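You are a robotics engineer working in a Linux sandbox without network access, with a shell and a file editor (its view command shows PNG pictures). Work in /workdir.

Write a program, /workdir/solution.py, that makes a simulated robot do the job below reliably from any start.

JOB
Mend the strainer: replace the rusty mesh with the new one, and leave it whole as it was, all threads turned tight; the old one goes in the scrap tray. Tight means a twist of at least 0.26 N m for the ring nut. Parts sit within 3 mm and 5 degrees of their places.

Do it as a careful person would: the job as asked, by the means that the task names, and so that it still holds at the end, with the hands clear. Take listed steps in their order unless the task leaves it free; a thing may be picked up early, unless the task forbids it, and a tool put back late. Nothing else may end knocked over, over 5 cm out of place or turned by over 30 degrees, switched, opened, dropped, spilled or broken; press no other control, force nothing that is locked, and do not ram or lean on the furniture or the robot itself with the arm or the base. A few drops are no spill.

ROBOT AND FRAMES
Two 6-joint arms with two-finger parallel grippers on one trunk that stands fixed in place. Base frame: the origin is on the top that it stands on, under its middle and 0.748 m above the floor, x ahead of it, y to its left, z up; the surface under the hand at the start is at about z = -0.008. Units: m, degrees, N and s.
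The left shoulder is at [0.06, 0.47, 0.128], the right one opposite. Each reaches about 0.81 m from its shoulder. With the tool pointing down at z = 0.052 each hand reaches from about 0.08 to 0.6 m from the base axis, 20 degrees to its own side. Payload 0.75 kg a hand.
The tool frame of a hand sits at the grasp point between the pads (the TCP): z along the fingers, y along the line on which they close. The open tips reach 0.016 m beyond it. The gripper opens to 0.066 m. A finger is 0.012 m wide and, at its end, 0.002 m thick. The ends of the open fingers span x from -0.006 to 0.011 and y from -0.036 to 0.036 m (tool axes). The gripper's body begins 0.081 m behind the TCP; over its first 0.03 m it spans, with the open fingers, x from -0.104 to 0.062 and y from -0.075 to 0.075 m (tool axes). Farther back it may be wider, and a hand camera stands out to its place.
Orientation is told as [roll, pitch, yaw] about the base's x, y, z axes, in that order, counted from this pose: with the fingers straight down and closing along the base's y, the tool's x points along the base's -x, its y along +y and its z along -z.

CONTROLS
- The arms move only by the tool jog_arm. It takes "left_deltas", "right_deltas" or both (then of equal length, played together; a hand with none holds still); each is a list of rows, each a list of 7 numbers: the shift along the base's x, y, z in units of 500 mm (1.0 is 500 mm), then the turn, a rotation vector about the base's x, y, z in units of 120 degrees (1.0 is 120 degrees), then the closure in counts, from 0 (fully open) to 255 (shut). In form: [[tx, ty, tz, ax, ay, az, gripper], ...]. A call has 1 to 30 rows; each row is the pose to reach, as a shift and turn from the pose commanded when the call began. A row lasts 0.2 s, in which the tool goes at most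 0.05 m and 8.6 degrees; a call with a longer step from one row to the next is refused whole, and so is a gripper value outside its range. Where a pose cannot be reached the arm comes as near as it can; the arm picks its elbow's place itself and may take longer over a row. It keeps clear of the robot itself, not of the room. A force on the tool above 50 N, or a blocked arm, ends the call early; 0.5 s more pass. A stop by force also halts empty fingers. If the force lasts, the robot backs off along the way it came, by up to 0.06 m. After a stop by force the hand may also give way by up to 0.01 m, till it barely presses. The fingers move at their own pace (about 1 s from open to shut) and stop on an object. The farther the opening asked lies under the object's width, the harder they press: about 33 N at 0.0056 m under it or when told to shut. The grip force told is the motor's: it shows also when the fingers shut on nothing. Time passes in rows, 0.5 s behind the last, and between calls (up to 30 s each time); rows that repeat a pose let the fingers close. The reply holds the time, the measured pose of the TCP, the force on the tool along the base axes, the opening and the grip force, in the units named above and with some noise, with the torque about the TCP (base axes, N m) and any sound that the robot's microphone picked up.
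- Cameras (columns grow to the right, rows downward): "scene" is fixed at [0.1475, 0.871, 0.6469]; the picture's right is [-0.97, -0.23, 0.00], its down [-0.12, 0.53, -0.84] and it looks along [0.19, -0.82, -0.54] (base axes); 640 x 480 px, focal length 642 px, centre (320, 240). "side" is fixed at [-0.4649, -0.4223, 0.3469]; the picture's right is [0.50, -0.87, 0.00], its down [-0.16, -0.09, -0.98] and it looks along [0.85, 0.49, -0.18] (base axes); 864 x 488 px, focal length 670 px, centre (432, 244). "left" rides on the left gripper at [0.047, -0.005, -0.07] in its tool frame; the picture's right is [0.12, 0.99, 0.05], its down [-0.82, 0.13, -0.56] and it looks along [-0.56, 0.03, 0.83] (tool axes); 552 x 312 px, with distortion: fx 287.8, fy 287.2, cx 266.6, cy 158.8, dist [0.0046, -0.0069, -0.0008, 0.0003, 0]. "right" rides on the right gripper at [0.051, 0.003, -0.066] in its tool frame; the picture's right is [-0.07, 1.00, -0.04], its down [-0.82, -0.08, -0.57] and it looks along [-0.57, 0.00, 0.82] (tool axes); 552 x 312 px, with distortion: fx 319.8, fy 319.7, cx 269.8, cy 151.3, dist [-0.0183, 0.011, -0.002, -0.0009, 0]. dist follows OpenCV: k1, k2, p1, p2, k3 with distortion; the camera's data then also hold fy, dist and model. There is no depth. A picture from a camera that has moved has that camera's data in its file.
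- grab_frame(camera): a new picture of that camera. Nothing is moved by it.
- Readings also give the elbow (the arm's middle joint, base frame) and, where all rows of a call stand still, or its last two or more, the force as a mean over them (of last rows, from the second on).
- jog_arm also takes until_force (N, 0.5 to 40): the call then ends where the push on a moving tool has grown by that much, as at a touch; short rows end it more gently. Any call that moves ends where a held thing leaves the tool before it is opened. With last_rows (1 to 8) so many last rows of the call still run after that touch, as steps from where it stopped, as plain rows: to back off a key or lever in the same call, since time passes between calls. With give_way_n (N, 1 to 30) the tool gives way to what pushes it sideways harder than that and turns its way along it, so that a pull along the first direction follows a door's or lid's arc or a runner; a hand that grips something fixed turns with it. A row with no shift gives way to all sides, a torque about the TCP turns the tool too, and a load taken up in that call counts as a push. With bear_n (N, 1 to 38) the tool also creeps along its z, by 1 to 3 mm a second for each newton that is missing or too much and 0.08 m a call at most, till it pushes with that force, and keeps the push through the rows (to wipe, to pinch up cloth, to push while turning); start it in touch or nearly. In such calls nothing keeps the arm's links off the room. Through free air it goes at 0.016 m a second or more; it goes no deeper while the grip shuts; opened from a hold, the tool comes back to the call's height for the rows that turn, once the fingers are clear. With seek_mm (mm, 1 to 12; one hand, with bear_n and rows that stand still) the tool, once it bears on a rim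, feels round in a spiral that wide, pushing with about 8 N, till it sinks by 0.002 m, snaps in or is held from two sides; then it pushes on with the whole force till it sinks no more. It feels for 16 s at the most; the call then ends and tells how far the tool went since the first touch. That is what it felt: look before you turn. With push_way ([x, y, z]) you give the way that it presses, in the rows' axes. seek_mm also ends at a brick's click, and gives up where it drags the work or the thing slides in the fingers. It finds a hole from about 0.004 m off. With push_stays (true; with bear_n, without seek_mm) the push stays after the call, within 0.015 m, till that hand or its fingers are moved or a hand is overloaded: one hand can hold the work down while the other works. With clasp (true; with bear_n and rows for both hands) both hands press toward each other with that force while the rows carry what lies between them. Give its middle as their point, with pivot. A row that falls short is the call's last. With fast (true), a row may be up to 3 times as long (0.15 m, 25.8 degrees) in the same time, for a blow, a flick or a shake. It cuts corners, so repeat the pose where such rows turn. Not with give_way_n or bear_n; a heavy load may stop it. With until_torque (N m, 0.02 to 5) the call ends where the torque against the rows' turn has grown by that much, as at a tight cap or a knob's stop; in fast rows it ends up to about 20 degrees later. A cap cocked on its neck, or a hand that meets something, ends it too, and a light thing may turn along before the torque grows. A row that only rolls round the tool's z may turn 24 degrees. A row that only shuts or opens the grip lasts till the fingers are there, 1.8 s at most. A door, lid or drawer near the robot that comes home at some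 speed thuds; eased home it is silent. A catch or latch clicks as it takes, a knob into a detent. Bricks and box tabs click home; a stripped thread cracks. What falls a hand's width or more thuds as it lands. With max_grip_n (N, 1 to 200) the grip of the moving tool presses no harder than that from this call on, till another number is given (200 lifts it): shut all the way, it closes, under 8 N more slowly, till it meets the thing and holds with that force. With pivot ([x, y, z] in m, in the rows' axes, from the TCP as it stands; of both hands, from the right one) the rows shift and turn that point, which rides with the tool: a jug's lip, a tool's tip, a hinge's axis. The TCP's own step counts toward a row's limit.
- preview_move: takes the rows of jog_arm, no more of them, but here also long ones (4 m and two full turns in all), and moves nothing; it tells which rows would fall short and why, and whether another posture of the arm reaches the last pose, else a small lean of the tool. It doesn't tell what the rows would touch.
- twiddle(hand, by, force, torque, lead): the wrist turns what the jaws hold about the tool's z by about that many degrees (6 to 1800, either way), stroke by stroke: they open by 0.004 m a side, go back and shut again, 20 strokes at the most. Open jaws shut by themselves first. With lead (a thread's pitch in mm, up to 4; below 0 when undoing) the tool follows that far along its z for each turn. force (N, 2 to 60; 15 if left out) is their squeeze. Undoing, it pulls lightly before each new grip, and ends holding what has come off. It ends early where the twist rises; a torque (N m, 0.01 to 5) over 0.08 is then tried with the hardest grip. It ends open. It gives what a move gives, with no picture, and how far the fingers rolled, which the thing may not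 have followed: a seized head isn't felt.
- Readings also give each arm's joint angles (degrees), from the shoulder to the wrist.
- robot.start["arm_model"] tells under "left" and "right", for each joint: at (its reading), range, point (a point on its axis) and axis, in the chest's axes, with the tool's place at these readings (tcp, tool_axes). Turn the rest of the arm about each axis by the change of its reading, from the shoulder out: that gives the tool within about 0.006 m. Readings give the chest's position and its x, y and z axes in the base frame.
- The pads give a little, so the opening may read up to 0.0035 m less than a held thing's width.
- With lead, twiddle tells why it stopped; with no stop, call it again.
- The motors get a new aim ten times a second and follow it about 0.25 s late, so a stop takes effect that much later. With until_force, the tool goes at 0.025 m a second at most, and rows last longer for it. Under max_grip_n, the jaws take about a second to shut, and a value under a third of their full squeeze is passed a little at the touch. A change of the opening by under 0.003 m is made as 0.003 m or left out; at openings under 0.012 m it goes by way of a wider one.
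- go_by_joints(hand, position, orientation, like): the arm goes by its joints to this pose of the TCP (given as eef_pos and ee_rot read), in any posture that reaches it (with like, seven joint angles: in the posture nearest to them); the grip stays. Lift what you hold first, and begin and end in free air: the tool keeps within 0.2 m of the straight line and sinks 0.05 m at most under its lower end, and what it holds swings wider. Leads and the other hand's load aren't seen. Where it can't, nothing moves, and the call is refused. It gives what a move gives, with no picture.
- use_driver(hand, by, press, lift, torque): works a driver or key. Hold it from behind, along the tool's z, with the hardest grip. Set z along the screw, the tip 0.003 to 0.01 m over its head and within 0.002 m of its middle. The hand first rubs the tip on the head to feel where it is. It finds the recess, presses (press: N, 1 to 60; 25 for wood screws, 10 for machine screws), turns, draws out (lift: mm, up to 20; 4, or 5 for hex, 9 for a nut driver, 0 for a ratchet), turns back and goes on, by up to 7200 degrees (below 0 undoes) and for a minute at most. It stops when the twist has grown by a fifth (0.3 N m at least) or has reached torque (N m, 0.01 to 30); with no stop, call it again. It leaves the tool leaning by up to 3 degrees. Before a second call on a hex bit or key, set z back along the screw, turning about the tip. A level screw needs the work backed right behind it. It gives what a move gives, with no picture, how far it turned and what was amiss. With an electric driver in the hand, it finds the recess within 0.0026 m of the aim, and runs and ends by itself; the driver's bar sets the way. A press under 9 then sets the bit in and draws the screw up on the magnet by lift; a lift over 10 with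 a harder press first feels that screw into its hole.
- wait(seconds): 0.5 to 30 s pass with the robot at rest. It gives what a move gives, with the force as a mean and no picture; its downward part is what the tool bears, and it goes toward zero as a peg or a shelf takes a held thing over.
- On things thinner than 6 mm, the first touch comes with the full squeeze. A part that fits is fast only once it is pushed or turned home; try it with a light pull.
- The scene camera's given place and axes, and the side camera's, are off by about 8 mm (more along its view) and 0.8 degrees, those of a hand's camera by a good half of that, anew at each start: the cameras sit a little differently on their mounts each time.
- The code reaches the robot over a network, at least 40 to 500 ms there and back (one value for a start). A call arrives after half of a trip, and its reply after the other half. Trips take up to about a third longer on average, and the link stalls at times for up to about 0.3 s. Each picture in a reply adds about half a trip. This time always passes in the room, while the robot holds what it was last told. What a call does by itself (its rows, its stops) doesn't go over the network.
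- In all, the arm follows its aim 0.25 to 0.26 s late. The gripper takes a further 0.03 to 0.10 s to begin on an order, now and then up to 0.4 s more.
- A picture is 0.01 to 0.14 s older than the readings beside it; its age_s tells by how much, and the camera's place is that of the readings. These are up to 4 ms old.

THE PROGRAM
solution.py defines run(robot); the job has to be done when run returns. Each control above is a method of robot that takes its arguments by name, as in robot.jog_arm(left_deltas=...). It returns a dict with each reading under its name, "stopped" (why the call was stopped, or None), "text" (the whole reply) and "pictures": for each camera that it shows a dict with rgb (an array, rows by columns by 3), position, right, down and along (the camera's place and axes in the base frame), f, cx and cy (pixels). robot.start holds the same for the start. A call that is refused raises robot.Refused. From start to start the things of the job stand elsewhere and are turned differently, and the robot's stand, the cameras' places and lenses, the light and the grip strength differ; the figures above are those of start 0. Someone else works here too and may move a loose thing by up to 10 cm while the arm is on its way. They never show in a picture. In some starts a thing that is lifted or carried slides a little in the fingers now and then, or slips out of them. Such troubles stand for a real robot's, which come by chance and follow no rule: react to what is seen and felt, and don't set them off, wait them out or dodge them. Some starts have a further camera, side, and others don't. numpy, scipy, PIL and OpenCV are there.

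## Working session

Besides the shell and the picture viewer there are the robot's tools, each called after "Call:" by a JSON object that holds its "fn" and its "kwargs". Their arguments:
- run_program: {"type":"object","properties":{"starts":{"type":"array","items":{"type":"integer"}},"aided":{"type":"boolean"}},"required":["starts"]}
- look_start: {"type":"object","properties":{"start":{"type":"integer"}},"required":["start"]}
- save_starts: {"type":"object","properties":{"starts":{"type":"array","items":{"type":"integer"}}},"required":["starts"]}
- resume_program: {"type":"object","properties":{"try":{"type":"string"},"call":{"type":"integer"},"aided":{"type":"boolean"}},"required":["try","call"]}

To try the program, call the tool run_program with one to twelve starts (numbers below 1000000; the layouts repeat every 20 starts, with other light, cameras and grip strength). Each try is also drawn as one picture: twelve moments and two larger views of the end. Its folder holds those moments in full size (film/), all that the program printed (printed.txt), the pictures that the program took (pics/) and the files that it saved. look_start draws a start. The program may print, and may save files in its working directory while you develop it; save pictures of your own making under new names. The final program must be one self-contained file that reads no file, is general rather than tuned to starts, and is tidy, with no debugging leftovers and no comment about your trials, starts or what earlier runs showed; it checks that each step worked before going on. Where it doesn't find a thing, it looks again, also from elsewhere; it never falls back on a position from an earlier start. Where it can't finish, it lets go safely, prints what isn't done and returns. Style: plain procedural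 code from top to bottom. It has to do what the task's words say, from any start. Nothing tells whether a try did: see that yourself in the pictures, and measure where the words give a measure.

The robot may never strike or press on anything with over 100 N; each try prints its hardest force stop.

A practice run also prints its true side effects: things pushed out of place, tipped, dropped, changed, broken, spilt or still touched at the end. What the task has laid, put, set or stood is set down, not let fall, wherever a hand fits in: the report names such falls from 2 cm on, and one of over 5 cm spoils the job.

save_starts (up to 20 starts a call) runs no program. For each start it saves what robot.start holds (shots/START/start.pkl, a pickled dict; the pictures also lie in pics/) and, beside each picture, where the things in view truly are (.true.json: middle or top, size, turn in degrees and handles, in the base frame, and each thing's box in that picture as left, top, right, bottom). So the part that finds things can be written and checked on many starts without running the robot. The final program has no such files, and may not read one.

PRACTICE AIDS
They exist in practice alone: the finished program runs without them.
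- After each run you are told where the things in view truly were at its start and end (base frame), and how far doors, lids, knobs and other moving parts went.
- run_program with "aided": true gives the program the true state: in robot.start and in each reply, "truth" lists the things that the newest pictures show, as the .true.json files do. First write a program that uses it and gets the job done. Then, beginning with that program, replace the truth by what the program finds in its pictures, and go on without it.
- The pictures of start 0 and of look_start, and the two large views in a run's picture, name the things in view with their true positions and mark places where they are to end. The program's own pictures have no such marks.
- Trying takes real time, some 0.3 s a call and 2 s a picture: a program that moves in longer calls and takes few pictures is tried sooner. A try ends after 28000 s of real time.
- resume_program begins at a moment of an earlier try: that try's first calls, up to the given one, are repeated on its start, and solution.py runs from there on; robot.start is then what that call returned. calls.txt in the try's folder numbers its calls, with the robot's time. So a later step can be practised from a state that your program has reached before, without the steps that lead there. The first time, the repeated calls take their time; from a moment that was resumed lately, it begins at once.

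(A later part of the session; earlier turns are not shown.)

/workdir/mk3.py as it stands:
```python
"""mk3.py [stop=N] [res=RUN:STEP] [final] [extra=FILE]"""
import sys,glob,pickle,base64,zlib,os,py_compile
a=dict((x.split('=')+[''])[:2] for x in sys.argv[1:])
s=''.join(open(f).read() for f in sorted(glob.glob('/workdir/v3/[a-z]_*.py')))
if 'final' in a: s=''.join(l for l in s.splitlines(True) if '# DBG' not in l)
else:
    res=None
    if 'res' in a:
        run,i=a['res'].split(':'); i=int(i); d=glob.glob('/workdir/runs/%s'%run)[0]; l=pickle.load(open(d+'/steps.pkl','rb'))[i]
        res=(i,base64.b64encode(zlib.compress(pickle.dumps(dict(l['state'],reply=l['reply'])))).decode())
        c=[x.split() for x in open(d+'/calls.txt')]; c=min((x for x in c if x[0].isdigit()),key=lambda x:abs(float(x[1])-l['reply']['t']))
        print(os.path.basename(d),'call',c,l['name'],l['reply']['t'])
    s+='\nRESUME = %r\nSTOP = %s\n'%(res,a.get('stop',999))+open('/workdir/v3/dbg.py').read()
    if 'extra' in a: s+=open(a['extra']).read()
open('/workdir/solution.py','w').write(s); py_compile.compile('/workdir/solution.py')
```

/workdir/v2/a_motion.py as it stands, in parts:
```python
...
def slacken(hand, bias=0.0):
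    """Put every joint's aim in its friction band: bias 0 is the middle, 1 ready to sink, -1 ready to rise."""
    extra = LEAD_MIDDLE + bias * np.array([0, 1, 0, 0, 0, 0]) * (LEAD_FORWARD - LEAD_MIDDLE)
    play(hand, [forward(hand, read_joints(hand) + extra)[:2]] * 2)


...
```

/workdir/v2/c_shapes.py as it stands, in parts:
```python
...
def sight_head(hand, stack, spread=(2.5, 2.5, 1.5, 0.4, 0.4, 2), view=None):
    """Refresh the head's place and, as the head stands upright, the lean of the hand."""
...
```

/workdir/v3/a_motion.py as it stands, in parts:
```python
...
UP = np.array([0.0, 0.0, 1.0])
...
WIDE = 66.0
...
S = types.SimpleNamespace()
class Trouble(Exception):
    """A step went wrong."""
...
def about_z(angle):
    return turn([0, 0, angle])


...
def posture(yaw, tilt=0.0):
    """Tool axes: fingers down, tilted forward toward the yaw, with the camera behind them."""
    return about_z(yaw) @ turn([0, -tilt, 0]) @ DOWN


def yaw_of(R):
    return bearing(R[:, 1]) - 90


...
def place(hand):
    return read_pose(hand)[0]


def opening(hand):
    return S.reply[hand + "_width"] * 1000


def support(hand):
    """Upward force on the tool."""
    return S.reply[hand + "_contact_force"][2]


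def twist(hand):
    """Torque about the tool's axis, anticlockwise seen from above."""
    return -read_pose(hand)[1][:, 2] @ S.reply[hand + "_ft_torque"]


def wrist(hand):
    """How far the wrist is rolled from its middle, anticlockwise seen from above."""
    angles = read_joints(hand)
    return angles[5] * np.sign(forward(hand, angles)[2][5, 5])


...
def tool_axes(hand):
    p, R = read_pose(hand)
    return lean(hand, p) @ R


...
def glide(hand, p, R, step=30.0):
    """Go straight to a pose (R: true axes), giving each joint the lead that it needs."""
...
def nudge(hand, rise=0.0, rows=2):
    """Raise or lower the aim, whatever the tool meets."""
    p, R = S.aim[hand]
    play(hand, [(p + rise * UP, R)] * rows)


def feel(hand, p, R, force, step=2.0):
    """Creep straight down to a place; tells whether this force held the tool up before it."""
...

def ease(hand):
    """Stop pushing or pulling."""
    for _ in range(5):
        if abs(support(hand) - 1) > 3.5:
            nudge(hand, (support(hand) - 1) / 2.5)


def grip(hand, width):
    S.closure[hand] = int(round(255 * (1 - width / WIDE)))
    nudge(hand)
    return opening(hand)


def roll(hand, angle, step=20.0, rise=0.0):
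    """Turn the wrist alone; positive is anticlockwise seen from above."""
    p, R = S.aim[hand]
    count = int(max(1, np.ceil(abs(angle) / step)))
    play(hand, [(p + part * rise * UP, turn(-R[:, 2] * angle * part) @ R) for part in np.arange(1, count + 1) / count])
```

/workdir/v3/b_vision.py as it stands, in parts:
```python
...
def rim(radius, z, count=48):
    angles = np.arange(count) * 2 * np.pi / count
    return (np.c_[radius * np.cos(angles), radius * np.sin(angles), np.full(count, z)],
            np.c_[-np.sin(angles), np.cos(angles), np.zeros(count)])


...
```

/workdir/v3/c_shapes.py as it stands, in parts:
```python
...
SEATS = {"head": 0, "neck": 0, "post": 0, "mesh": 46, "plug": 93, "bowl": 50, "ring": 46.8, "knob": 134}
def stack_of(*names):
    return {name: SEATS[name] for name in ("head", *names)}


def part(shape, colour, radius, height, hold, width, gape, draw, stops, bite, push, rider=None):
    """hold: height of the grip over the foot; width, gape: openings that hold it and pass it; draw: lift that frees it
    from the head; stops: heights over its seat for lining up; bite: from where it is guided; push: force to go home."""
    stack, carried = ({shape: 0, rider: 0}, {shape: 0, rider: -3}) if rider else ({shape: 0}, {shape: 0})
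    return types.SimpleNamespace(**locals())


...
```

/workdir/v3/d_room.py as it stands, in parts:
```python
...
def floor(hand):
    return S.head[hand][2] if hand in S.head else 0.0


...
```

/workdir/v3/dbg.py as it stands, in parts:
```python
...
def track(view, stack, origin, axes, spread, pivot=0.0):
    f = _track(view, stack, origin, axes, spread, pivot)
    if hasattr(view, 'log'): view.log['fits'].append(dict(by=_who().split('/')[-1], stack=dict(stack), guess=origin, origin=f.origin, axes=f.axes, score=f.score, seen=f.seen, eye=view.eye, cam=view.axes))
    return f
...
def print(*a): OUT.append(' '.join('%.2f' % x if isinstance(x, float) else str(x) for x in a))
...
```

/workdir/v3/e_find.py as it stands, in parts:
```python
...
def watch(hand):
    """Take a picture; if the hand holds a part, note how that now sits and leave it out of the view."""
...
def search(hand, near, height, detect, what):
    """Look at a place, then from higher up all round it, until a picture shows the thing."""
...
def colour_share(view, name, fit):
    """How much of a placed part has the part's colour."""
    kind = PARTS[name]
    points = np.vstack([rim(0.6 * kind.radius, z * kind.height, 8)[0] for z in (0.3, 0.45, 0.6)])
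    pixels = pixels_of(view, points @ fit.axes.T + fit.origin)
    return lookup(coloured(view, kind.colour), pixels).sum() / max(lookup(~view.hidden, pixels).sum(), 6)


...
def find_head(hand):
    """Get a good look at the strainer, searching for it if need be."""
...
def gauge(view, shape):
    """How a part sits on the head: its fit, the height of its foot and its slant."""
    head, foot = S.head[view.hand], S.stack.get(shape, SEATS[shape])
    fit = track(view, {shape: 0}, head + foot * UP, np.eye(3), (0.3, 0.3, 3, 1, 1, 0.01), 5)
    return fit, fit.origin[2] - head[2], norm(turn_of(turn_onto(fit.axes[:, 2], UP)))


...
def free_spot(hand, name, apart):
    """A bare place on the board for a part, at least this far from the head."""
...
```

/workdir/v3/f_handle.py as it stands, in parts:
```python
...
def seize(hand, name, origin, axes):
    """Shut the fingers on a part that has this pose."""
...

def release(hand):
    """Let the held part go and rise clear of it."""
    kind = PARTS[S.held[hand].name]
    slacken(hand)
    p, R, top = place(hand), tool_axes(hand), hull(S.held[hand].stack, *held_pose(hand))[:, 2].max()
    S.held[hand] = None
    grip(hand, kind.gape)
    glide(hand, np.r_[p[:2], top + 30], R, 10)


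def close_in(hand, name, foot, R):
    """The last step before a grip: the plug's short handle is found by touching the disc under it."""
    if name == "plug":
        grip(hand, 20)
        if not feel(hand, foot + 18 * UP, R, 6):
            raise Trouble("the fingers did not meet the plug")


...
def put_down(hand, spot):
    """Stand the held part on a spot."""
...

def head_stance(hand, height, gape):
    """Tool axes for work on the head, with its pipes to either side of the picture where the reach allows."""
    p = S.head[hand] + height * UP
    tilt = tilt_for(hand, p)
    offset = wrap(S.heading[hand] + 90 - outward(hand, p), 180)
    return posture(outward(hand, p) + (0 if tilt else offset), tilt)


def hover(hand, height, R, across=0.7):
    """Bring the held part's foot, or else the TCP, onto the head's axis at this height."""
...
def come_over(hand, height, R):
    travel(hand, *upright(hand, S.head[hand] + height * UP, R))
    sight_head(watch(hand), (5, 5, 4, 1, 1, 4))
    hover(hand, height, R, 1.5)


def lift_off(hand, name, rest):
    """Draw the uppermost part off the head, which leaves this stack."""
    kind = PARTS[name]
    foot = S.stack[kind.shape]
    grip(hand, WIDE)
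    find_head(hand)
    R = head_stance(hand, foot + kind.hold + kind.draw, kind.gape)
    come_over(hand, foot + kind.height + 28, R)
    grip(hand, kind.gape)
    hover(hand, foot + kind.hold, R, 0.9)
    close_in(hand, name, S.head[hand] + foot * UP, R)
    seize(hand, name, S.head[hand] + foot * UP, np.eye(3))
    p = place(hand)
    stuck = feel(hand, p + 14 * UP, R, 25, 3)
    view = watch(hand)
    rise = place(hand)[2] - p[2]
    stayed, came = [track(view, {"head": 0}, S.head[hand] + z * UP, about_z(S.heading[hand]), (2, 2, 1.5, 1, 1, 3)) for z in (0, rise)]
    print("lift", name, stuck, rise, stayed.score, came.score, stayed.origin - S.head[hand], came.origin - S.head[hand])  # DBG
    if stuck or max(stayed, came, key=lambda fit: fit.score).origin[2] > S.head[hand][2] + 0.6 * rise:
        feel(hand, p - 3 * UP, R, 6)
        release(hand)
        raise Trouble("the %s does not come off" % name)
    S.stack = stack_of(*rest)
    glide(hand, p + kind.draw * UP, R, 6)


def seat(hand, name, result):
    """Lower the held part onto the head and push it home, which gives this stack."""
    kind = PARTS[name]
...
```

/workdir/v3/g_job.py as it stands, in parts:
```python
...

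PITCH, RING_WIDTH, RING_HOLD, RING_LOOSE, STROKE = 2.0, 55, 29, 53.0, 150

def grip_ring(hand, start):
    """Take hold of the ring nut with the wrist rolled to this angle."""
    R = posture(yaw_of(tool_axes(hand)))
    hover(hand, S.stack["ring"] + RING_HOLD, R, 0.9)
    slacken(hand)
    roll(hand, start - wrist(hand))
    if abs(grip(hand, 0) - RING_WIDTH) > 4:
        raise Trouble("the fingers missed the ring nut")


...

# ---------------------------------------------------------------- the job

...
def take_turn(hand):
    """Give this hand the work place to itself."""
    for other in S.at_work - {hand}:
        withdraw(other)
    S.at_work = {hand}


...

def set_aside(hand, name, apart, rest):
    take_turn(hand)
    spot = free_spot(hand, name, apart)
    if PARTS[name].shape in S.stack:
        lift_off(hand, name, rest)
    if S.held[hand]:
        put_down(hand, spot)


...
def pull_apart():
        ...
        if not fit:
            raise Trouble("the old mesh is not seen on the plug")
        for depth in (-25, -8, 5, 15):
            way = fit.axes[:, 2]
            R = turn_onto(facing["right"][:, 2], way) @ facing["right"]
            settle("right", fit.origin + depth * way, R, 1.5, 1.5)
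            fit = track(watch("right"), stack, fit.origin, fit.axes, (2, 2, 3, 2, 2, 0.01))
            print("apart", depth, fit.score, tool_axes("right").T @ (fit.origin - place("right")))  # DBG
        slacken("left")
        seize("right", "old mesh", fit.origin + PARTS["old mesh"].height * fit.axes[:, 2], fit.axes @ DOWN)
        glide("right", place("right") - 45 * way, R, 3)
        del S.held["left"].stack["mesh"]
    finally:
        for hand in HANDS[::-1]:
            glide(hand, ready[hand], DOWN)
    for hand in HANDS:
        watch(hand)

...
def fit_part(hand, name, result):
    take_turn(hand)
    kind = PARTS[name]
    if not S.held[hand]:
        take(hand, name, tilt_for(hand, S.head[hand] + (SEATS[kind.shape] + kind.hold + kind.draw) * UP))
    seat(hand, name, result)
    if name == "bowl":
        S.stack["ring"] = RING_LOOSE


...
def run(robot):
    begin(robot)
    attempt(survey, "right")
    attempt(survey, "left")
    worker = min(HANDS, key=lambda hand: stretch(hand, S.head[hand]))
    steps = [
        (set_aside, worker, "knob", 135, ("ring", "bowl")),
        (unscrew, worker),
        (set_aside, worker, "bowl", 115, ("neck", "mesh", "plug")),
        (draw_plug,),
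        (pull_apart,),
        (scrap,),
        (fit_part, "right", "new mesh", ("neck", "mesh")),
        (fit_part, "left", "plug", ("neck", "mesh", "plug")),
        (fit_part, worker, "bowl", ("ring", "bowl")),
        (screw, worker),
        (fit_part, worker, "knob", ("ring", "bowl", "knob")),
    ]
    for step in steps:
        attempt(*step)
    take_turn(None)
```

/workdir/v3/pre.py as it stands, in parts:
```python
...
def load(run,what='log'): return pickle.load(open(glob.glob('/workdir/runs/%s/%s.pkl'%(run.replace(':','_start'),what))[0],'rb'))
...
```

```bash
cd /workdir && cp -r v3 v3_knoboff && python3 - <<'EOF'
import re
def sub(f,a,b,n=1):
    s=open(f).read(); assert s.count(a)>=1,(f,a); open(f,'w').write(s.replace(a,b) if n==0 else s.replace(a,b,n))
def between(f,a,b,new):
    s=open(f).read(); i=s.index(a); j=s.index(b,i) if b else len(s); open(f,'w').write(s[:i]+new+s[j:])
open('ed.py','w').write('''
def sub(f,a,b,n=1):
    f='/workdir/v3/'+[x for x in __import__('os').listdir('/workdir/v3') if x.startswith(f)][0]
    s=open(f).read(); assert s.count(a)==1 or (n==0 and a in s),(f,a,s.count(a)); open(f,'w').write(s.replace(a,b))
def fn(name,new):
    "replace a top-level function"
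    import glob,re
    for f in glob.glob('/workdir/v3/[a-z]_*.py'):
        s=open(f).read(); m=re.search(r'^def %s\\(.*\\n(?:(?:[ ].*)?\\n)*'%name,s,re.M)
        if m:
            old=m.group(0); tail=old[len(old.rstrip('\\n')):]
            open(f,'w').write(s[:m.start()]+(new.strip('\\n')+tail if new.strip() else '')+s[m.end():]); return
    raise KeyError(name)
''')
between('v3/c_shapes.py','def part(',None,'''def part(shape, colour, patch, radius, height, hold, width, gape, draw, stops, bite, push, stack=None, carried=None):
    """patch: heights at which the colour shows; hold: height of the grip; width, gape: openings that hold it and pass it;
    draw: lift that frees it from the head; stops: heights over its seat for lining up; bite: from where it is guided;
    push: force that takes it home; stack, carried: what belongs to it when it stands and when it hangs."""
    stack, carried = stack or {shape: 0}, carried or {shape: 0}
    return types.SimpleNamespace(**locals())


PARTS = {
    "bowl": part("bowl", "red", [100], 29, 100, 43, 38, WIDE, 83, [73, 18], 4, 14,
                 {"bowl": 0, "ring": 0, "knob": 84}, {"bowl": 0, "ring": -3, "knob": 84}),
    "plug": part("plug", "blue", [7, 10, 13], 15, 23, 33, 13.6, 40, 30, [13], 8, 26),
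    "old mesh": part("mesh", "rust", [16, 25, 33], 13, 55, 40, 23.4, 48, 30, [19], 4, 0),
    "new mesh": part("mesh", "white", [16, 25, 33], 13, 55, 40, 23.4, 48, 30, [19], 4, 0),
}
''')
EOF
python3 - <<'EOF'
import sys; sys.path.insert(0,'/workdir')
from ed import *
sub('e_','rim(0.6 * kind.radius, z * kind.height, 8)[0] for z in (0.3, 0.45, 0.6)','rim(0.6 * kind.radius, z, 12)[0] for z in kind.patch')
sub('e_','    slacken(hand)\n','')
sub('f_','''    kind = PARTS[name]
    slacken(hand)
    p, R = place(hand), tool_axes(hand)''','''    kind = PARTS[name]
    p, R = place(hand), tool_axes(hand)''')
sub('f_','    slacken(hand)\n','    ease(hand)\n')
sub('f_','def head_stance(hand, height, gape):','def head_stance(hand, height):')
sub('f_','kind.draw, kind.gape)','kind.draw)',0)
fn('lift_off','''
def lift_off(hand, name, rest):
    """Draw the uppermost part off the head, which leaves this stack."""
    kind = PARTS[name]
    foot = S.stack[kind.shape]
    grip(hand, WIDE)
    find_head(hand)
    R = head_stance(hand, foot + kind.hold + kind.draw)
    come_over(hand, foot + kind.height + 28, R)
    grip(hand, kind.gape)
    hover(hand, foot + kind.hold, R, 0.9)
    close_in(hand, name, S.head[hand] + foot * UP, R)
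    seize(hand, name, S.head[hand] + foot * UP, np.eye(3))
    p = place(hand)
    glide(hand, p + 12 * UP, R, 3)
    for _ in range(6):
        if place(hand)[2] < p[2] + 8:
            nudge(hand, 3)
    view, rise = watch(hand), place(hand)[2] - p[2]
    fits = [track(view, {"head": 0}, S.head[hand] + z * UP, about_z(S.heading[hand]), (2, 2, 1.5, 1, 1, 3)) for z in (0, rise)]
    print("lift", name, rise, support(hand), *[x for fit in fits for x in (fit.score, fit.origin - S.head[hand])])  # DBG
    if rise < 8 or max(fits, key=lambda fit: fit.score).origin[2] > S.head[hand][2] + 0.6 * rise:
        feel(hand, p - 3 * UP, R, 6)
        release(hand)
        raise Trouble("the %s does not come off" % name)
    S.stack = stack_of(*rest)
    glide(hand, p + kind.draw * UP, R, 6)
''')
sub('f_','''    release(hand)
    S.stack = stack_of(*result)
''','''    release(hand)
    S.stack = stack_of(*result)
    view = watch(hand)
    sight_head(view)
    top = "knob" if name == "bowl" else kind.shape
    fit, foot, slant = gauge(view, top)
    print("gauge", name, fit.score, foot - SEATS[top], slant)  # DBG
''')
s=open('/workdir/v3/g_job.py').read()
i=s.index('PITCH, RING_WIDTH'); j=s.index('# ---------------------------------------------------------------- the job')
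s=s[:i]+'''PITCH, RING_WIDTH, RING_LOOSE, STROKE = 2.0, 55, 53.0, 150
TIGHT = 0.43


def straddle(hand):
    """Lower the open hand over the knob; gives the height that it reads when its palm touches."""
    take_turn(hand)
    grip(hand, WIDE)
    find_head(hand)
    R = head_stance(hand, 180)
    come_over(hand, 180, R)
    hover(hand, 125, R, 1.5)
    hover(hand, 85, R, 0.9)
    if not feel(hand, S.head[hand] + 70 * UP, R, 5, 1.5):
        raise Trouble("the hand did not meet the knob")
    print("palm", place(hand) - S.head[hand])  # DBG
    return place(hand)[2]


def grip_ring(hand, start, height):
    """Take hold of the ring nut at this height, with the wrist rolled to this angle."""
    for _ in range(3):
        glide(hand, np.r_[place(hand)[:2], height + 7], posture(yaw_of(tool_axes(hand))))
        roll(hand, start - wrist(hand))
        R = posture(yaw_of(tool_axes(hand)))
        sight_head(watch(hand), (3, 3, 1.5, 0.5, 0.5, 6))
        hover(hand, height + 3 - floor(hand), R, 0.9)
        feel(hand, np.r_[S.head[hand][:2], height + 0.7], R, 5, 1.3)
        if abs(grip(hand, 0) - RING_WIDTH) < 4:
            return
        grip(hand, WIDE)
        height -= 0.7
    raise Trouble("the fingers miss the ring nut")


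def bear_down(hand, force):
    """Press on the strainer, so that it does not turn on the board."""
    for _ in range(8):
        if support(hand) < force - 2:
            nudge(hand, -min(5, (force - support(hand)) / 2))


def turn_ring(hand, angle, step, force):
    """One part of a stroke: the hand follows the thread and keeps its push."""
    rise = min(angle / 360 * PITCH, RING_LOOSE - S.stack["ring"])
    S.stack["ring"] = max(S.stack["ring"] + rise, SEATS["ring"])
    roll(hand, angle, step, rise + np.clip((support(hand) - force) / 3, -2, 2))
    if opening(hand) < RING_WIDTH - 6:
        raise Trouble("the fingers slipped off the ring nut")


def leave_ring(hand):
    ease(hand)
    grip(hand, WIDE)


def unscrew(hand):
    palm = straddle(hand)
    for stroke in range(5):
        grip_ring(hand, -STROKE, palm + 2 + 0.6 * stroke if stroke else palm)
        if stroke == 0:
            bear_down(hand, 18)
            for _ in range(4):
                turn_ring(hand, 8, 2, 18)
            ease(hand)
        while wrist(hand) < STROKE - 5:
            turn_ring(hand, min(100, STROKE - wrist(hand)), 20, 1)
        leave_ring(hand)


def screw(hand):
    """The palm is kept off the knob, so that all the twist that is read goes into the ring nut."""
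    palm, idle = straddle(hand), []
    for _ in range(12):
        grip_ring(hand, STROKE, palm + 2.4 + 0.6 * (S.stack["ring"] - SEATS["ring"]))
        bear_down(hand, 7)
        while wrist(hand) > -STROKE and place(hand)[2] > palm + 0.7:
            near = S.stack["ring"] < SEATS["ring"] + 1.2
            if twist(hand) - np.median(idle or [0]) > 0.12:
                turn_ring(hand, -3, 3, 14)
            elif near:
                turn_ring(hand, -10, 5, 7)
            else:
                turn_ring(hand, -min(45, wrist(hand) + STROKE + 5), 15, 7)
                idle.append(twist(hand))
            if twist(hand) - np.median(idle or [0]) > TIGHT:
                nudge(hand, rows=4)
                print("tight", twist(hand), np.median(idle or [0]), place(hand)[2] - palm, S.stack["ring"])  # DBG
                if twist(hand) > TIGHT - 0.07 and place(hand)[2] > palm + 0.4:
                    leave_ring(hand)
                    return
        leave_ring(hand)
    raise Trouble("the ring nut does not get tight")


'''+s[j:]
open('/workdir/v3/g_job.py','w').write(s)
fn('set_aside','''
def open_up(hand):
    """Undo the ring nut and set the bowl aside, with the nut and the knob on it."""
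    if "bowl" in S.stack:
        unscrew(hand)
    spot = free_spot(hand, "bowl", 125)
    if "bowl" in S.stack:
        lift_off(hand, "bowl", ("neck", "mesh", "plug"))
    if S.held[hand]:
        put_down(hand, spot)
''')
sub('g_','        slacken("left")\n','')
sub('g_','        slacken(hand)\n','        ease(hand)\n')
sub('g_','''        (set_aside, worker, "knob", 135, ("ring", "bowl")),
        (unscrew, worker),
        (set_aside, worker, "bowl", 115, ("neck", "mesh", "plug")),
''','''        (open_up, worker),
''')
sub('g_','''        (fit_part, worker, "bowl", ("ring", "bowl")),
        (screw, worker),
        (fit_part, worker, "knob", ("ring", "bowl", "knob")),
''','''        (fit_part, worker, "bowl", ("ring", "bowl", "knob")),
        (screw, worker),
''')
EOF
grep -n slacken v3/*.py; python3 mk3.py; python3 - <<'EOF'
import pickle,numpy as np
s=pickle.load(open('/workdir/shots/0/start.pkl','rb'))
for k,v in s['arm_model']['right'].items(): print(k,np.round(v,3).tolist())
EOF
```

```text
at [60.19, 16.87, 0.0, 57.89, 0.1, 105.96, 60.16]
range [[-175.0, 175.0], [-104.0, 70.0], [0.0, 0.0], [2.0, 178.0], [-175.0, 175.0], [-105.0, 126.0], [-175.0, 175.0]]
point [[0.06, -0.47, -0.048], [0.06, -0.47, 0.0], [0.06, -0.47, 0.0], [0.132, -0.345, 0.27], [0.228, -0.178, 0.322], [0.276, -0.094, 0.349], [0.275, -0.095, 0.244]]
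axis [[0.0, 0.0, 1.0], [-0.868, 0.497, 0.0], [0.0, 0.0, 0.0], [-0.868, 0.497, 0.0], [0.48, 0.837, 0.263], [-0.868, 0.497, 0.002], [-0.008, -0.01, -1.0]]Traceback (most recent call last):
  File "<stdin>", line 3, in <module>
    return _wrapfunc(a, 'round', decimals=decimals, out=out)
    return _wrapit(obj, method, *args, **kwds)
    result = getattr(arr, method)(*args, **kwds)
numpy._core._exceptions._UFuncOutputCastingError: Cannot cast ufunc 'multiply' output from dtype('float64') to dtype('bool') with casting rule 'same_kind'
```

Call:
{"fn": "run_program", "kwargs": {"starts": [1,2,3,4,5,6,7,8], "aided": true}}

```text
start 1: the program ran to its end; ended at 838 s after 513 calls; force stops 0; side effects: none; picture: runs/026_start1/film.png
truly, at the start (base frame, m): new mesh middle [0.253, -0.095, 0.035], turned 156.0 degrees; swirl plug middle [0.211, 0.106, 0.112], turned -94.0 degrees; strainer bowl middle [0.211, 0.106, 0.105], turned -94.0 degrees; ring nut middle [0.211, 0.106, 0.064], turned -94.0 degrees; drain knob middle [0.211, 0.106, 0.149], turned -94.0 degrees; rusty mesh middle [0.211, 0.106, 0.081], turned -94.0 degrees; scrap top [0.361, -0.063, 0.012], turned 101.0 degrees; scrap tray middle [0.361, -0.063, 0.019], turned 101.0 degrees; strainer leaflet middle [0.529, 0.331, 0.132], turned -85.0 degrees; strainer head middle [0.211, 0.106, 0.038], turned -94.0 degrees; strainer board middle [0.282, 0.099, 0.004], turned -79.0 degrees; teal t-shirt middle [0.598, -0.015, 0.032], its own corners (two of the hem, then the upper outer ends) [[0.674, 0.005, 0.001], [0.605, -0.017, 0.001], [0.53, 0.072, 0.001], [0.667, -0.08, 0.001]], the middle of its top edge [0.511, -0.009, 0.005], 20% lying open
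truly, at the end (base frame, m): new mesh middle [0.207, 0.104, 0.081], turned -173.0 degrees; swirl plug middle [0.207, 0.104, 0.113], turned -101.0 degrees; strainer bowl middle [0.206, 0.104, 0.105], turned -77.0 degrees; ring nut middle [0.207, 0.104, 0.064], turned -126.0 degrees; drain knob middle [0.206, 0.104, 0.149], turned -67.0 degrees; rusty mesh middle [0.357, -0.059, 0.039], turned 150.0 degrees; scrap top [0.361, -0.064, 0.012], turned 101.0 degrees; strainer head middle [0.207, 0.104, 0.038], turned -100.0 degrees; strainer board middle [0.282, 0.099, 0.004], turned -79.0 degrees; strainer leaflet middle [0.529, 0.331, 0.132], turned -85.0 degrees; scrap tray middle [0.361, -0.064, 0.019], turned 101.0 degrees
 steps 10 t 837.9 L 98 M 415

start 2: the program ran to its end; ended at 490 s after 347 calls; force stops 0; side effects: wf mesh is still touched; wf swirl is still touched; picture: runs/026_start2/film.png
truly, at the start (base frame, m): new mesh middle [0.145, 0.042, 0.03], turned 1.0 degrees; swirl plug middle [0.199, -0.047, 0.106], turned -109.0 degrees; strainer bowl middle [0.199, -0.047, 0.1], turned -109.0 degrees; ring nut middle [0.199, -0.047, 0.059], turned -109.0 degrees; drain knob middle [0.199, -0.047, 0.143], turned -109.0 degrees; rusty mesh middle [0.199, -0.047, 0.076], turned -109.0 degrees; scrap top [0.24, -0.184, 0.006], turned 173.0 degrees; scrap tray middle [0.24, -0.184, 0.013], turned 173.0 degrees; strainer head middle [0.199, -0.047, 0.032], turned -109.0 degrees; strainer board middle [0.263, -0.032, -0.002], turned -100.0 degrees; teal t-shirt middle [0.516, -0.253, 0.026], its own corners (two of the hem, then the upper outer ends) [[0.595, -0.262, -0.004], [0.522, -0.258, -0.004], [0.484, -0.148, -0.005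], [0.556, -0.338, -0.005]], the middle of its top edge [0.437, -0.216, -0.001], 20% lying open; strainer leaflet middle [0.582, 0.11, 0.127], turned -103.0 degrees; folded teal t-shirt middle [0.43, -0.526, 0.029], turned 81.0 degrees; folded teal t-shirt middle [0.43, -0.52, 0.008], turned 79.0 degrees
truly, at the end (base frame, m): new mesh middle [0.128, -0.18, 0.221], turned -13.0 degrees; swirl plug middle [0.205, 0.326, 0.229], turned -58.0 degrees; strainer bowl middle [0.327, -0.022, 0.05], turned -45.0 degrees; ring nut middle [0.327, -0.021, 0.012], turned 1.0 degrees; drain knob middle [0.327, -0.022, 0.093], turned -40.0 degrees; rusty mesh middle [0.235, -0.19, 0.034], turned 85.0 degrees; scrap top [0.24, -0.184, 0.006], turned 173.0 degrees; scrap tray middle [0.24, -0.184, 0.013], turned 173.0 degrees; strainer head middle [0.191, -0.053, 0.032], turned -99.0 degrees; strainer board middle [0.263, -0.032, -0.002], turned -100.0 degrees; teal t-shirt middle [0.516, -0.253, 0.026], its own corners (two of the hem, then the upper outer ends) [[0.595, -0.262, -0.004], [0.522, -0.258, -0.004], [0.484, -0.148, -0.005], [0.556, -0.338, -0.005]], the middle of its top edge [0.437, -0.216, -0.001], 20% lying open
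Trouble: the new mesh lies.
Trouble: the strainer is nowhere to be seen.
Trouble: the strainer is nowhere to be seen.
END 
  File "solution.py", line 1339, in fit_part
    seat(hand, name, result)
    ~~~~^^^^^^^^^^^^^^^^^^^^
  File "solution.py", line 1118, in seat
    find_head(hand)
    ~~~~~~~~~^^^^^^
  File "solution.py", line 923, in find_head
    search(hand, near + 60 * UP, 180, detect, "strainer")
    ~~~~ steps 7 t 489.6 L 93 M 252

start 3: the program ran to its end; ended at 693 s after 537 calls; force stops 0; side effects: none; picture: runs/026_start3/film.png
truly, at the start (base frame, m): new mesh middle [0.17, 0.067, 0.029], turned 51.0 degrees; swirl plug middle [0.259, 0.061, 0.105], turned -91.0 degrees; strainer bowl middle [0.259, 0.061, 0.099], turned -91.0 degrees; ring nut middle [0.259, 0.061, 0.057], turned -91.0 degrees; drain knob middle [0.259, 0.061, 0.142], turned -91.0 degrees; rusty mesh middle [0.259, 0.061, 0.075], turned -91.0 degrees; scrap top [0.374, -0.094, 0.005], turned -16.0 degrees; strainer head middle [0.259, 0.061, 0.031], turned -91.0 degrees; scrap tray middle [0.374, -0.094, 0.012], turned -16.0 degrees; strainer board middle [0.316, 0.061, -0.003], turned -85.0 degrees; strainer leaflet middle [0.59, 0.322, 0.126], turned -78.0 degrees; teal t-shirt middle [0.617, -0.088, 0.025], its own corners (two of the hem, then the upper outer ends) [[0.696, -0.076, -0.006], [0.625, -0.091, -0.006], [0.56, 0.006, -0.006], [0.679, -0.16, -0.006]], the middle of its top edge [0.532, -0.072, -0.002], 20% lying open
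truly, at the end (base frame, m): new mesh middle [0.247, 0.074, 0.075], turned 92.0 degrees; swirl plug middle [0.247, 0.074, 0.105], turned -102.0 degrees; strainer bowl middle [0.247, 0.075, 0.099], turned -97.0 degrees; ring nut middle [0.247, 0.075, 0.057], turned -33.0 degrees; drain knob middle [0.247, 0.075, 0.142], turned -93.0 degrees; rusty mesh middle [0.375, -0.094, 0.033], turned 140.0 degrees; scrap top [0.374, -0.093, 0.005], turned -16.0 degrees; strainer head middle [0.247, 0.075, 0.031], turned -104.0 degrees; scrap tray middle [0.374, -0.093, 0.012], turned -16.0 degrees; strainer board middle [0.317, 0.062, -0.003], turned -85.0 degrees; strainer leaflet middle [0.59, 0.322, 0.126], turned -78.0 degrees
 steps 10 t 692.7 L 106 M 431

start 4: the program ran to its end; ended at 209 s after 134 calls; force stops 0; side effects: none; picture: runs/026_start4/film.png
truly, at the start (base frame, m): new mesh middle [0.171, -0.18, 0.028], turned -144.0 degrees; swirl plug middle [0.239, 0.008, 0.104], turned -105.0 degrees; strainer bowl middle [0.239, 0.008, 0.098], turned -105.0 degrees; ring nut middle [0.239, 0.008, 0.057], turned -105.0 degrees; drain knob middle [0.239, 0.008, 0.141], turned -105.0 degrees; rusty mesh middle [0.239, 0.008, 0.074], turned -105.0 degrees; scrap top [0.287, -0.153, 0.004], turned 2.0 degrees; strainer head middle [0.239, 0.008, 0.03], turned -105.0 degrees; scrap tray middle [0.287, -0.153, 0.011], turned 2.0 degrees; strainer board middle [0.302, 0.014, -0.004], turned -96.0 degrees; teal t-shirt middle [0.568, -0.19, 0.024], its own corners (two of the hem, then the upper outer ends) [[0.647, -0.194, -0.006], [0.575, -0.194, -0.007], [0.53, -0.087, -0.007], [0.614, -0.272, -0.007]], the middle of its top edge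 [0.487, -0.158, -0.003], 20% lying open; strainer leaflet middle [0.616, 0.18, 0.125], turned -93.0 degrees; folded teal t-shirt middle [0.501, -0.468, 0.027], turned 85.0 degrees; folded teal t-shirt middle [0.5, -0.462, 0.006], turned 83.0 degrees; linen tray middle [0.501, -0.465, -0.002], turned 84.0 degrees
truly, at the end (base frame, m): new mesh middle [0.171, -0.18, 0.028], turned -144.0 degrees; swirl plug middle [0.238, 0.012, 0.104], turned -82.0 degrees; strainer bowl middle [0.238, 0.012, 0.098], turned -81.0 degrees; ring nut middle [0.238, 0.012, 0.06], turned 127.0 degrees; drain knob middle [0.238, 0.012, 0.141], turned -78.0 degrees; rusty mesh middle [0.238, 0.012, 0.074], turned -82.0 degrees; scrap top [0.287, -0.153, 0.004], turned 2.0 degrees; strainer head middle [0.238, 0.012, 0.03], turned -82.0 degrees; strainer board middle [0.302, 0.014, -0.004], turned -96.0 degrees; scrap tray middle [0.287, -0.153, 0.011], turned 2.0 degrees; teal t-shirt middle [0.568, -0.19, 0.024], its own corners (two of the hem, then the upper outer ends) [[0.647, -0.194, -0.006], [0.575, -0.194, -0.007], [0.53, -0.087, -0.007], [0.614, -0.272, -0.007]], the middle of its top edge [0.487, -0.158, -0.003], 20% lying open; folded teal t-shirt middle [0.501, -0.468, 0.027], turned 85.0 degrees; folded teal t-shirt middle [0.5, -0.462, 0.006], turned 83.0 degrees; strainer leaflet middle [0.616, 0.18, 0.125], turned -93.0 degrees; linen tray middle [0.501, -0.465, -0.002], turned 84.0 degrees
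Trouble: the strainer is not where it was.
Trouble: the strainer is not where it was.
Trouble: the strainer is not where it was.
END 
  File "solution.py", line 1208, in unscrew
    grip_ring(hand, -STROKE, palm + 2 + 0.6 * stroke if stroke else palm)
    ~~~~~~~~~^^^^^^^^^^^^^^^^^^^^^^^^^^^^^^^^^^^^^^^^^^^^^^^^^^^^^^^^^^^^
  File "solution.py", line 1174, in grip_ring
    sight_head(watch(hand), (3, 3, 1.5, 0.5, 0.5, 6))
    steps 3 t 208.1 L 32 M 100

start 5: the program ran to its end; ended at 421 s after 242 calls; force stops 0; side effects: wf swirl is still touched; picture: runs/026_start5/film.png
truly, at the start (base frame, m): new mesh middle [0.122, -0.185, 0.028], turned 155.0 degrees; swirl plug middle [0.2, 0.042, 0.105], turned -102.0 degrees; strainer bowl middle [0.2, 0.042, 0.098], turned -102.0 degrees; ring nut middle [0.2, 0.042, 0.057], turned -102.0 degrees; drain knob middle [0.2, 0.042, 0.142], turned -102.0 degrees; rusty mesh middle [0.2, 0.042, 0.074], turned -102.0 degrees; scrap top [0.28, -0.145, 0.005], turned 17.0 degrees; scrap tray middle [0.28, -0.145, 0.012], turned 17.0 degrees; strainer head middle [0.2, 0.042, 0.031], turned -102.0 degrees; strainer board middle [0.263, 0.028, -0.003], turned -102.0 degrees; teal t-shirt middle [0.506, -0.204, 0.025], its own corners (two of the hem, then the upper outer ends) [[0.585, -0.216, -0.006], [0.512, -0.209, -0.006], [0.479, -0.097, -0.006], [0.543, -0.291, -0.006]], the middle of its top edge [0.429, -0.163, -0.002], 20% lying open; strainer leaflet middle [0.584, 0.165, 0.125], turned -106.0 degrees; folded teal t-shirt middle [0.41, -0.473, 0.028], turned 78.0 degrees; folded teal t-shirt middle [0.409, -0.468, 0.007], turned 77.0 degrees; linen tray middle [0.41, -0.47, -0.001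], turned 78.0 degrees
truly, at the end (base frame, m): new mesh middle [0.122, -0.185, 0.028], turned 155.0 degrees; swirl plug middle [0.208, 0.333, 0.229], turned -133.0 degrees; strainer bowl middle [0.327, 0.058, 0.048], turned -174.0 degrees; ring nut middle [0.327, 0.059, 0.01], turned -135.0 degrees; drain knob middle [0.327, 0.058, 0.092], turned -170.0 degrees; rusty mesh middle [0.279, -0.135, 0.032], turned 149.0 degrees; scrap top [0.28, -0.145, 0.005], turned 17.0 degrees; strainer head middle [0.2, 0.049, 0.031], turned -89.0 degrees; scrap tray middle [0.28, -0.145, 0.012], turned 17.0 degrees; strainer board middle [0.263, 0.028, -0.003], turned -102.0 degrees; teal t-shirt middle [0.506, -0.204, 0.025], its own corners (two of the hem, then the upper outer ends) [[0.585, -0.216, -0.006], [0.512, -0.209, -0.006], [0.479, -0.097, -0.006], [0.543, -0.291, -0.006]], the middle of its top edge [0.429, -0.163, -0.002], 20% lying open; strainer leaflet middle [0.584, 0.165, 0.125], turned -106.0 degrees
Trouble: the new mesh lies.
Trouble: the new mesh lies.
Trouble: the new mesh lies.
END line 1428, in attempt
    return _attempt(step, *arguments)
  File "solution.py", line 1359, in attempt
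    return step(*arguments)
  File "solution.py", line 1338, in fit_part
    take(hand, name, tilt_for(hand, S.head[hand] + (SEATS[kind.shape] + kind.hold + kind.draw) * UP))
    ~~~~^^^^^^^^^ steps 7 t 420.0 L 51 M 189

start 6: the program ran to its end; ended at 357 s after 287 calls; force stops 0; side effects: wf swirl is still touched; picture: runs/026_start6/film.png
truly, at the start (base frame, m): new mesh middle [0.178, -0.024, 0.031], turned -104.0 degrees; swirl plug middle [0.236, 0.073, 0.107], turned -76.0 degrees; strainer bowl middle [0.236, 0.073, 0.101], turned -76.0 degrees; ring nut middle [0.236, 0.073, 0.06], turned -76.0 degrees; drain knob middle [0.236, 0.073, 0.145], turned -76.0 degrees; rusty mesh middle [0.236, 0.073, 0.077], turned -76.0 degrees; scrap top [0.267, -0.151, 0.007], turned 50.0 degrees; scrap tray middle [0.267, -0.151, 0.014], turned 50.0 degrees; strainer head middle [0.236, 0.073, 0.033], turned -76.0 degrees; strainer board middle [0.292, 0.062, -0.001], turned -90.0 degrees; strainer leaflet middle [0.592, 0.289, 0.128], turned -93.0 degrees; teal t-shirt middle [0.58, -0.11, 0.027], its own corners (two of the hem, then the upper outer ends) [[0.659, -0.105, -0.003], [0.587, -0.114, -0.003], [0.53, -0.012, -0.004], [0.636, -0.186, -0.004]], the middle of its top edge [0.496, -0.088, 0.0], 20% lying open
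truly, at the end (base frame, m): new mesh middle [0.239, 0.081, 0.077], turned -109.0 degrees; swirl plug middle [0.206, 0.33, 0.228], turned -135.0 degrees; strainer bowl middle [0.356, 0.116, 0.051], turned -70.0 degrees; ring nut middle [0.357, 0.115, 0.013], turned -31.0 degrees; drain knob middle [0.356, 0.116, 0.095], turned -59.0 degrees; rusty mesh middle [0.27, -0.147, 0.035], turned 153.0 degrees; scrap top [0.268, -0.151, 0.007], turned 50.0 degrees; strainer head middle [0.239, 0.081, 0.033], turned -70.0 degrees; strainer board middle [0.292, 0.062, -0.001], turned -90.0 degrees; scrap tray middle [0.268, -0.151, 0.014], turned 50.0 degrees; strainer leaflet middle [0.592, 0.289, 0.128], turned -93.0 degrees
Trouble: a pose is out of reach.
Trouble: the new mesh lies.
Trouble: the new mesh lies.
END line 1428, in attempt
    return _attempt(step, *arguments)
  File "solution.py", line 1359, in attempt
    return step(*arguments)
  File "solution.py", line 1338, in fit_part
    take(hand, name, tilt_for(hand, S.head[hand] + (SEATS[kind.shape] + kind.hold + kind.draw) * UP))
    ~~~~^^^^^^^^^ steps 7 t 356.6 L 62 M 223

start 7: the program ran to its end; ended at 365 s after 307 calls; force stops 0; side effects: wf swirl is still touched; picture: runs/026_start7/film.png
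truly, at the start (base frame, m): new mesh middle [0.131, -0.065, 0.033], turned -40.0 degrees; swirl plug middle [0.205, 0.088, 0.11], turned -102.0 degrees; strainer bowl middle [0.205, 0.088, 0.103], turned -102.0 degrees; ring nut middle [0.205, 0.088, 0.062], turned -102.0 degrees; drain knob middle [0.205, 0.088, 0.147], turned -102.0 degrees; rusty mesh middle [0.205, 0.088, 0.079], turned -102.0 degrees; scrap top [0.311, -0.107, 0.01], turned 92.0 degrees; scrap tray middle [0.311, -0.107, 0.017], turned 92.0 degrees; strainer head middle [0.205, 0.088, 0.036], turned -102.0 degrees; strainer board middle [0.259, 0.076, 0.002], turned -91.0 degrees; strainer leaflet middle [0.534, 0.332, 0.13], turned -91.0 degrees; teal t-shirt middle [0.544, -0.102, 0.03], its own corners (two of the hem, then the upper outer ends) [[0.623, -0.098, -0.001], [0.551, -0.105, -0.001], [0.496, -0.003, -0.001], [0.598, -0.179, -0.001]], the middle of its top edge [0.46, -0.078, 0.003], 20% lying open
truly, at the end (base frame, m): new mesh middle [0.206, 0.097, 0.079], turned -28.0 degrees; swirl plug middle [0.203, 0.33, 0.227], turned -130.0 degrees; strainer bowl middle [0.332, 0.092, 0.053], turned -98.0 degrees; ring nut middle [0.332, 0.091, 0.015], turned -69.0 degrees; drain knob middle [0.332, 0.092, 0.097], turned -91.0 degrees; rusty mesh middle [0.314, -0.11, 0.037], turned 143.0 degrees; scrap top [0.311, -0.107, 0.01], turned 92.0 degrees; scrap tray middle [0.311, -0.107, 0.017], turned 92.0 degrees; strainer head middle [0.206, 0.097, 0.036], turned -89.0 degrees; strainer board middle [0.259, 0.075, 0.002], turned -91.0 degrees; strainer leaflet middle [0.534, 0.332, 0.13], turned -91.0 degrees; teal t-shirt middle [0.544, -0.102, 0.03], its own corners (two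 of the hem, then the upper outer ends) [[0.623, -0.098, -0.001], [0.551, -0.105, -0.001], [0.496, -0.003, -0.001], [0.598, -0.179, -0.001]], the middle of its top edge [0.46, -0.078, 0.003], 20% lying open
Trouble: a pose is out of reach.
Trouble: the new mesh lies.
Trouble: the new mesh lies.
END line 1428, in attempt
    return _attempt(step, *arguments)
  File "solution.py", line 1359, in attempt
    return step(*arguments)
  File "solution.py", line 1338, in fit_part
    take(hand, name, tilt_for(hand, S.head[hand] + (SEATS[kind.shape] + kind.hold + kind.draw) * UP))
    ~~~~^^^^^^^^^ steps 7 t 364.9 L 64 M 241

start 8: the program ran to its end; ended at 556 s after 345 calls; force stops 0; side effects: none; picture: runs/026_start8/film.png
truly, at the start (base frame, m): new mesh middle [0.106, -0.172, 0.03], turned 66.0 degrees; swirl plug middle [0.171, -0.037, 0.107], turned -83.0 degrees; strainer bowl middle [0.171, -0.037, 0.1], turned -83.0 degrees; ring nut middle [0.171, -0.037, 0.059], turned -83.0 degrees; drain knob middle [0.171, -0.037, 0.144], turned -83.0 degrees; rusty mesh middle [0.171, -0.037, 0.076], turned -83.0 degrees; scrap top [0.24, -0.212, 0.007], turned -80.0 degrees; scrap tray middle [0.24, -0.212, 0.014], turned -80.0 degrees; strainer leaflet middle [0.511, 0.221, 0.127], turned -88.0 degrees; teal t-shirt middle [0.541, -0.16, 0.027], its own corners (two of the hem, then the upper outer ends) [[0.619, -0.147, -0.004], [0.548, -0.163, -0.004], [0.481, -0.068, -0.004], [0.604, -0.231, -0.004]], the middle of its top edge [0.455, -0.147, 0.0], 20% lying open; folded teal t-shirt middle [0.536, -0.446, 0.03], turned 97.0 degrees; strainer head middle [0.171, -0.037, 0.033], turned -83.0 degrees; folded teal t-shirt middle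 [0.534, -0.441, 0.009], turned 96.0 degrees; linen tray middle [0.536, -0.443, 0.001], turned 96.0 degrees; strainer board middle [0.236, -0.02, -0.001], turned -84.0 degrees
truly, at the end (base frame, m): new mesh middle [0.107, -0.172, 0.03], turned 66.0 degrees; swirl plug middle [0.164, -0.049, 0.107], turned -53.0 degrees; strainer bowl middle [0.285, -0.036, 0.05], turned -23.0 degrees; ring nut middle [0.286, -0.035, 0.012], turned 7.0 degrees; drain knob middle [0.285, -0.036, 0.094], turned -19.0 degrees; rusty mesh middle [0.164, -0.049, 0.076], turned -53.0 degrees; scrap top [0.24, -0.212, 0.007], turned -80.0 degrees; strainer head middle [0.164, -0.048, 0.033], turned -53.0 degrees; strainer board middle [0.236, -0.019, -0.001], turned -83.0 degrees; scrap tray middle [0.24, -0.212, 0.014], turned -80.0 degrees; folded teal t-shirt middle [0.536, -0.446, 0.03], turned 97.0 degrees; teal t-shirt middle [0.541, -0.16, 0.027], its own corners (two of the hem, then the upper outer ends) [[0.619, -0.147, -0.004], [0.548, -0.163, -0.004], [0.481, -0.068, -0.004], [0.604, -0.231, -0.004]], the middle of its top edge [0.455, -0.147, 0.0], 20% lying open; folded teal t-shirt middle [0.534, -0.441, 0.009], turned 96.0 degrees; sock airer board middle [0.147, -0.03, -0.259], turned -84.0 degrees; linen tray middle [0.536, -0.443, 0.001], turned 96.0 degrees; strainer leaflet middle [0.511, 0.221, 0.127], turned -88.0 degrees
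Trouble: the strainer is not where it was.
Trouble: the strainer is not where it was.
Trouble: the strainer is not where it was.
Trouble: the strainer is not where it was.
Trouble: the strainer is not where it was.
END "neck", "post"))
    ~~~~~~~~^^^^^^^^^^^^^^^^^^^^^^^^^^^^^^^^^^
  File "solution.py", line 1093, in lift_off
    come_over(hand, foot + kind.height + 28, R)
    ~~~~~~~~~^^^^^^^^^^^^^^^^^^^^^^^^^^^^^^^^^^
  File "solution.py", line 1082, in come_over
    sight_head(watch(hand), (5, 5, 4, 1, 1, 4 steps 4 t 555.2 L 75 M 266
```

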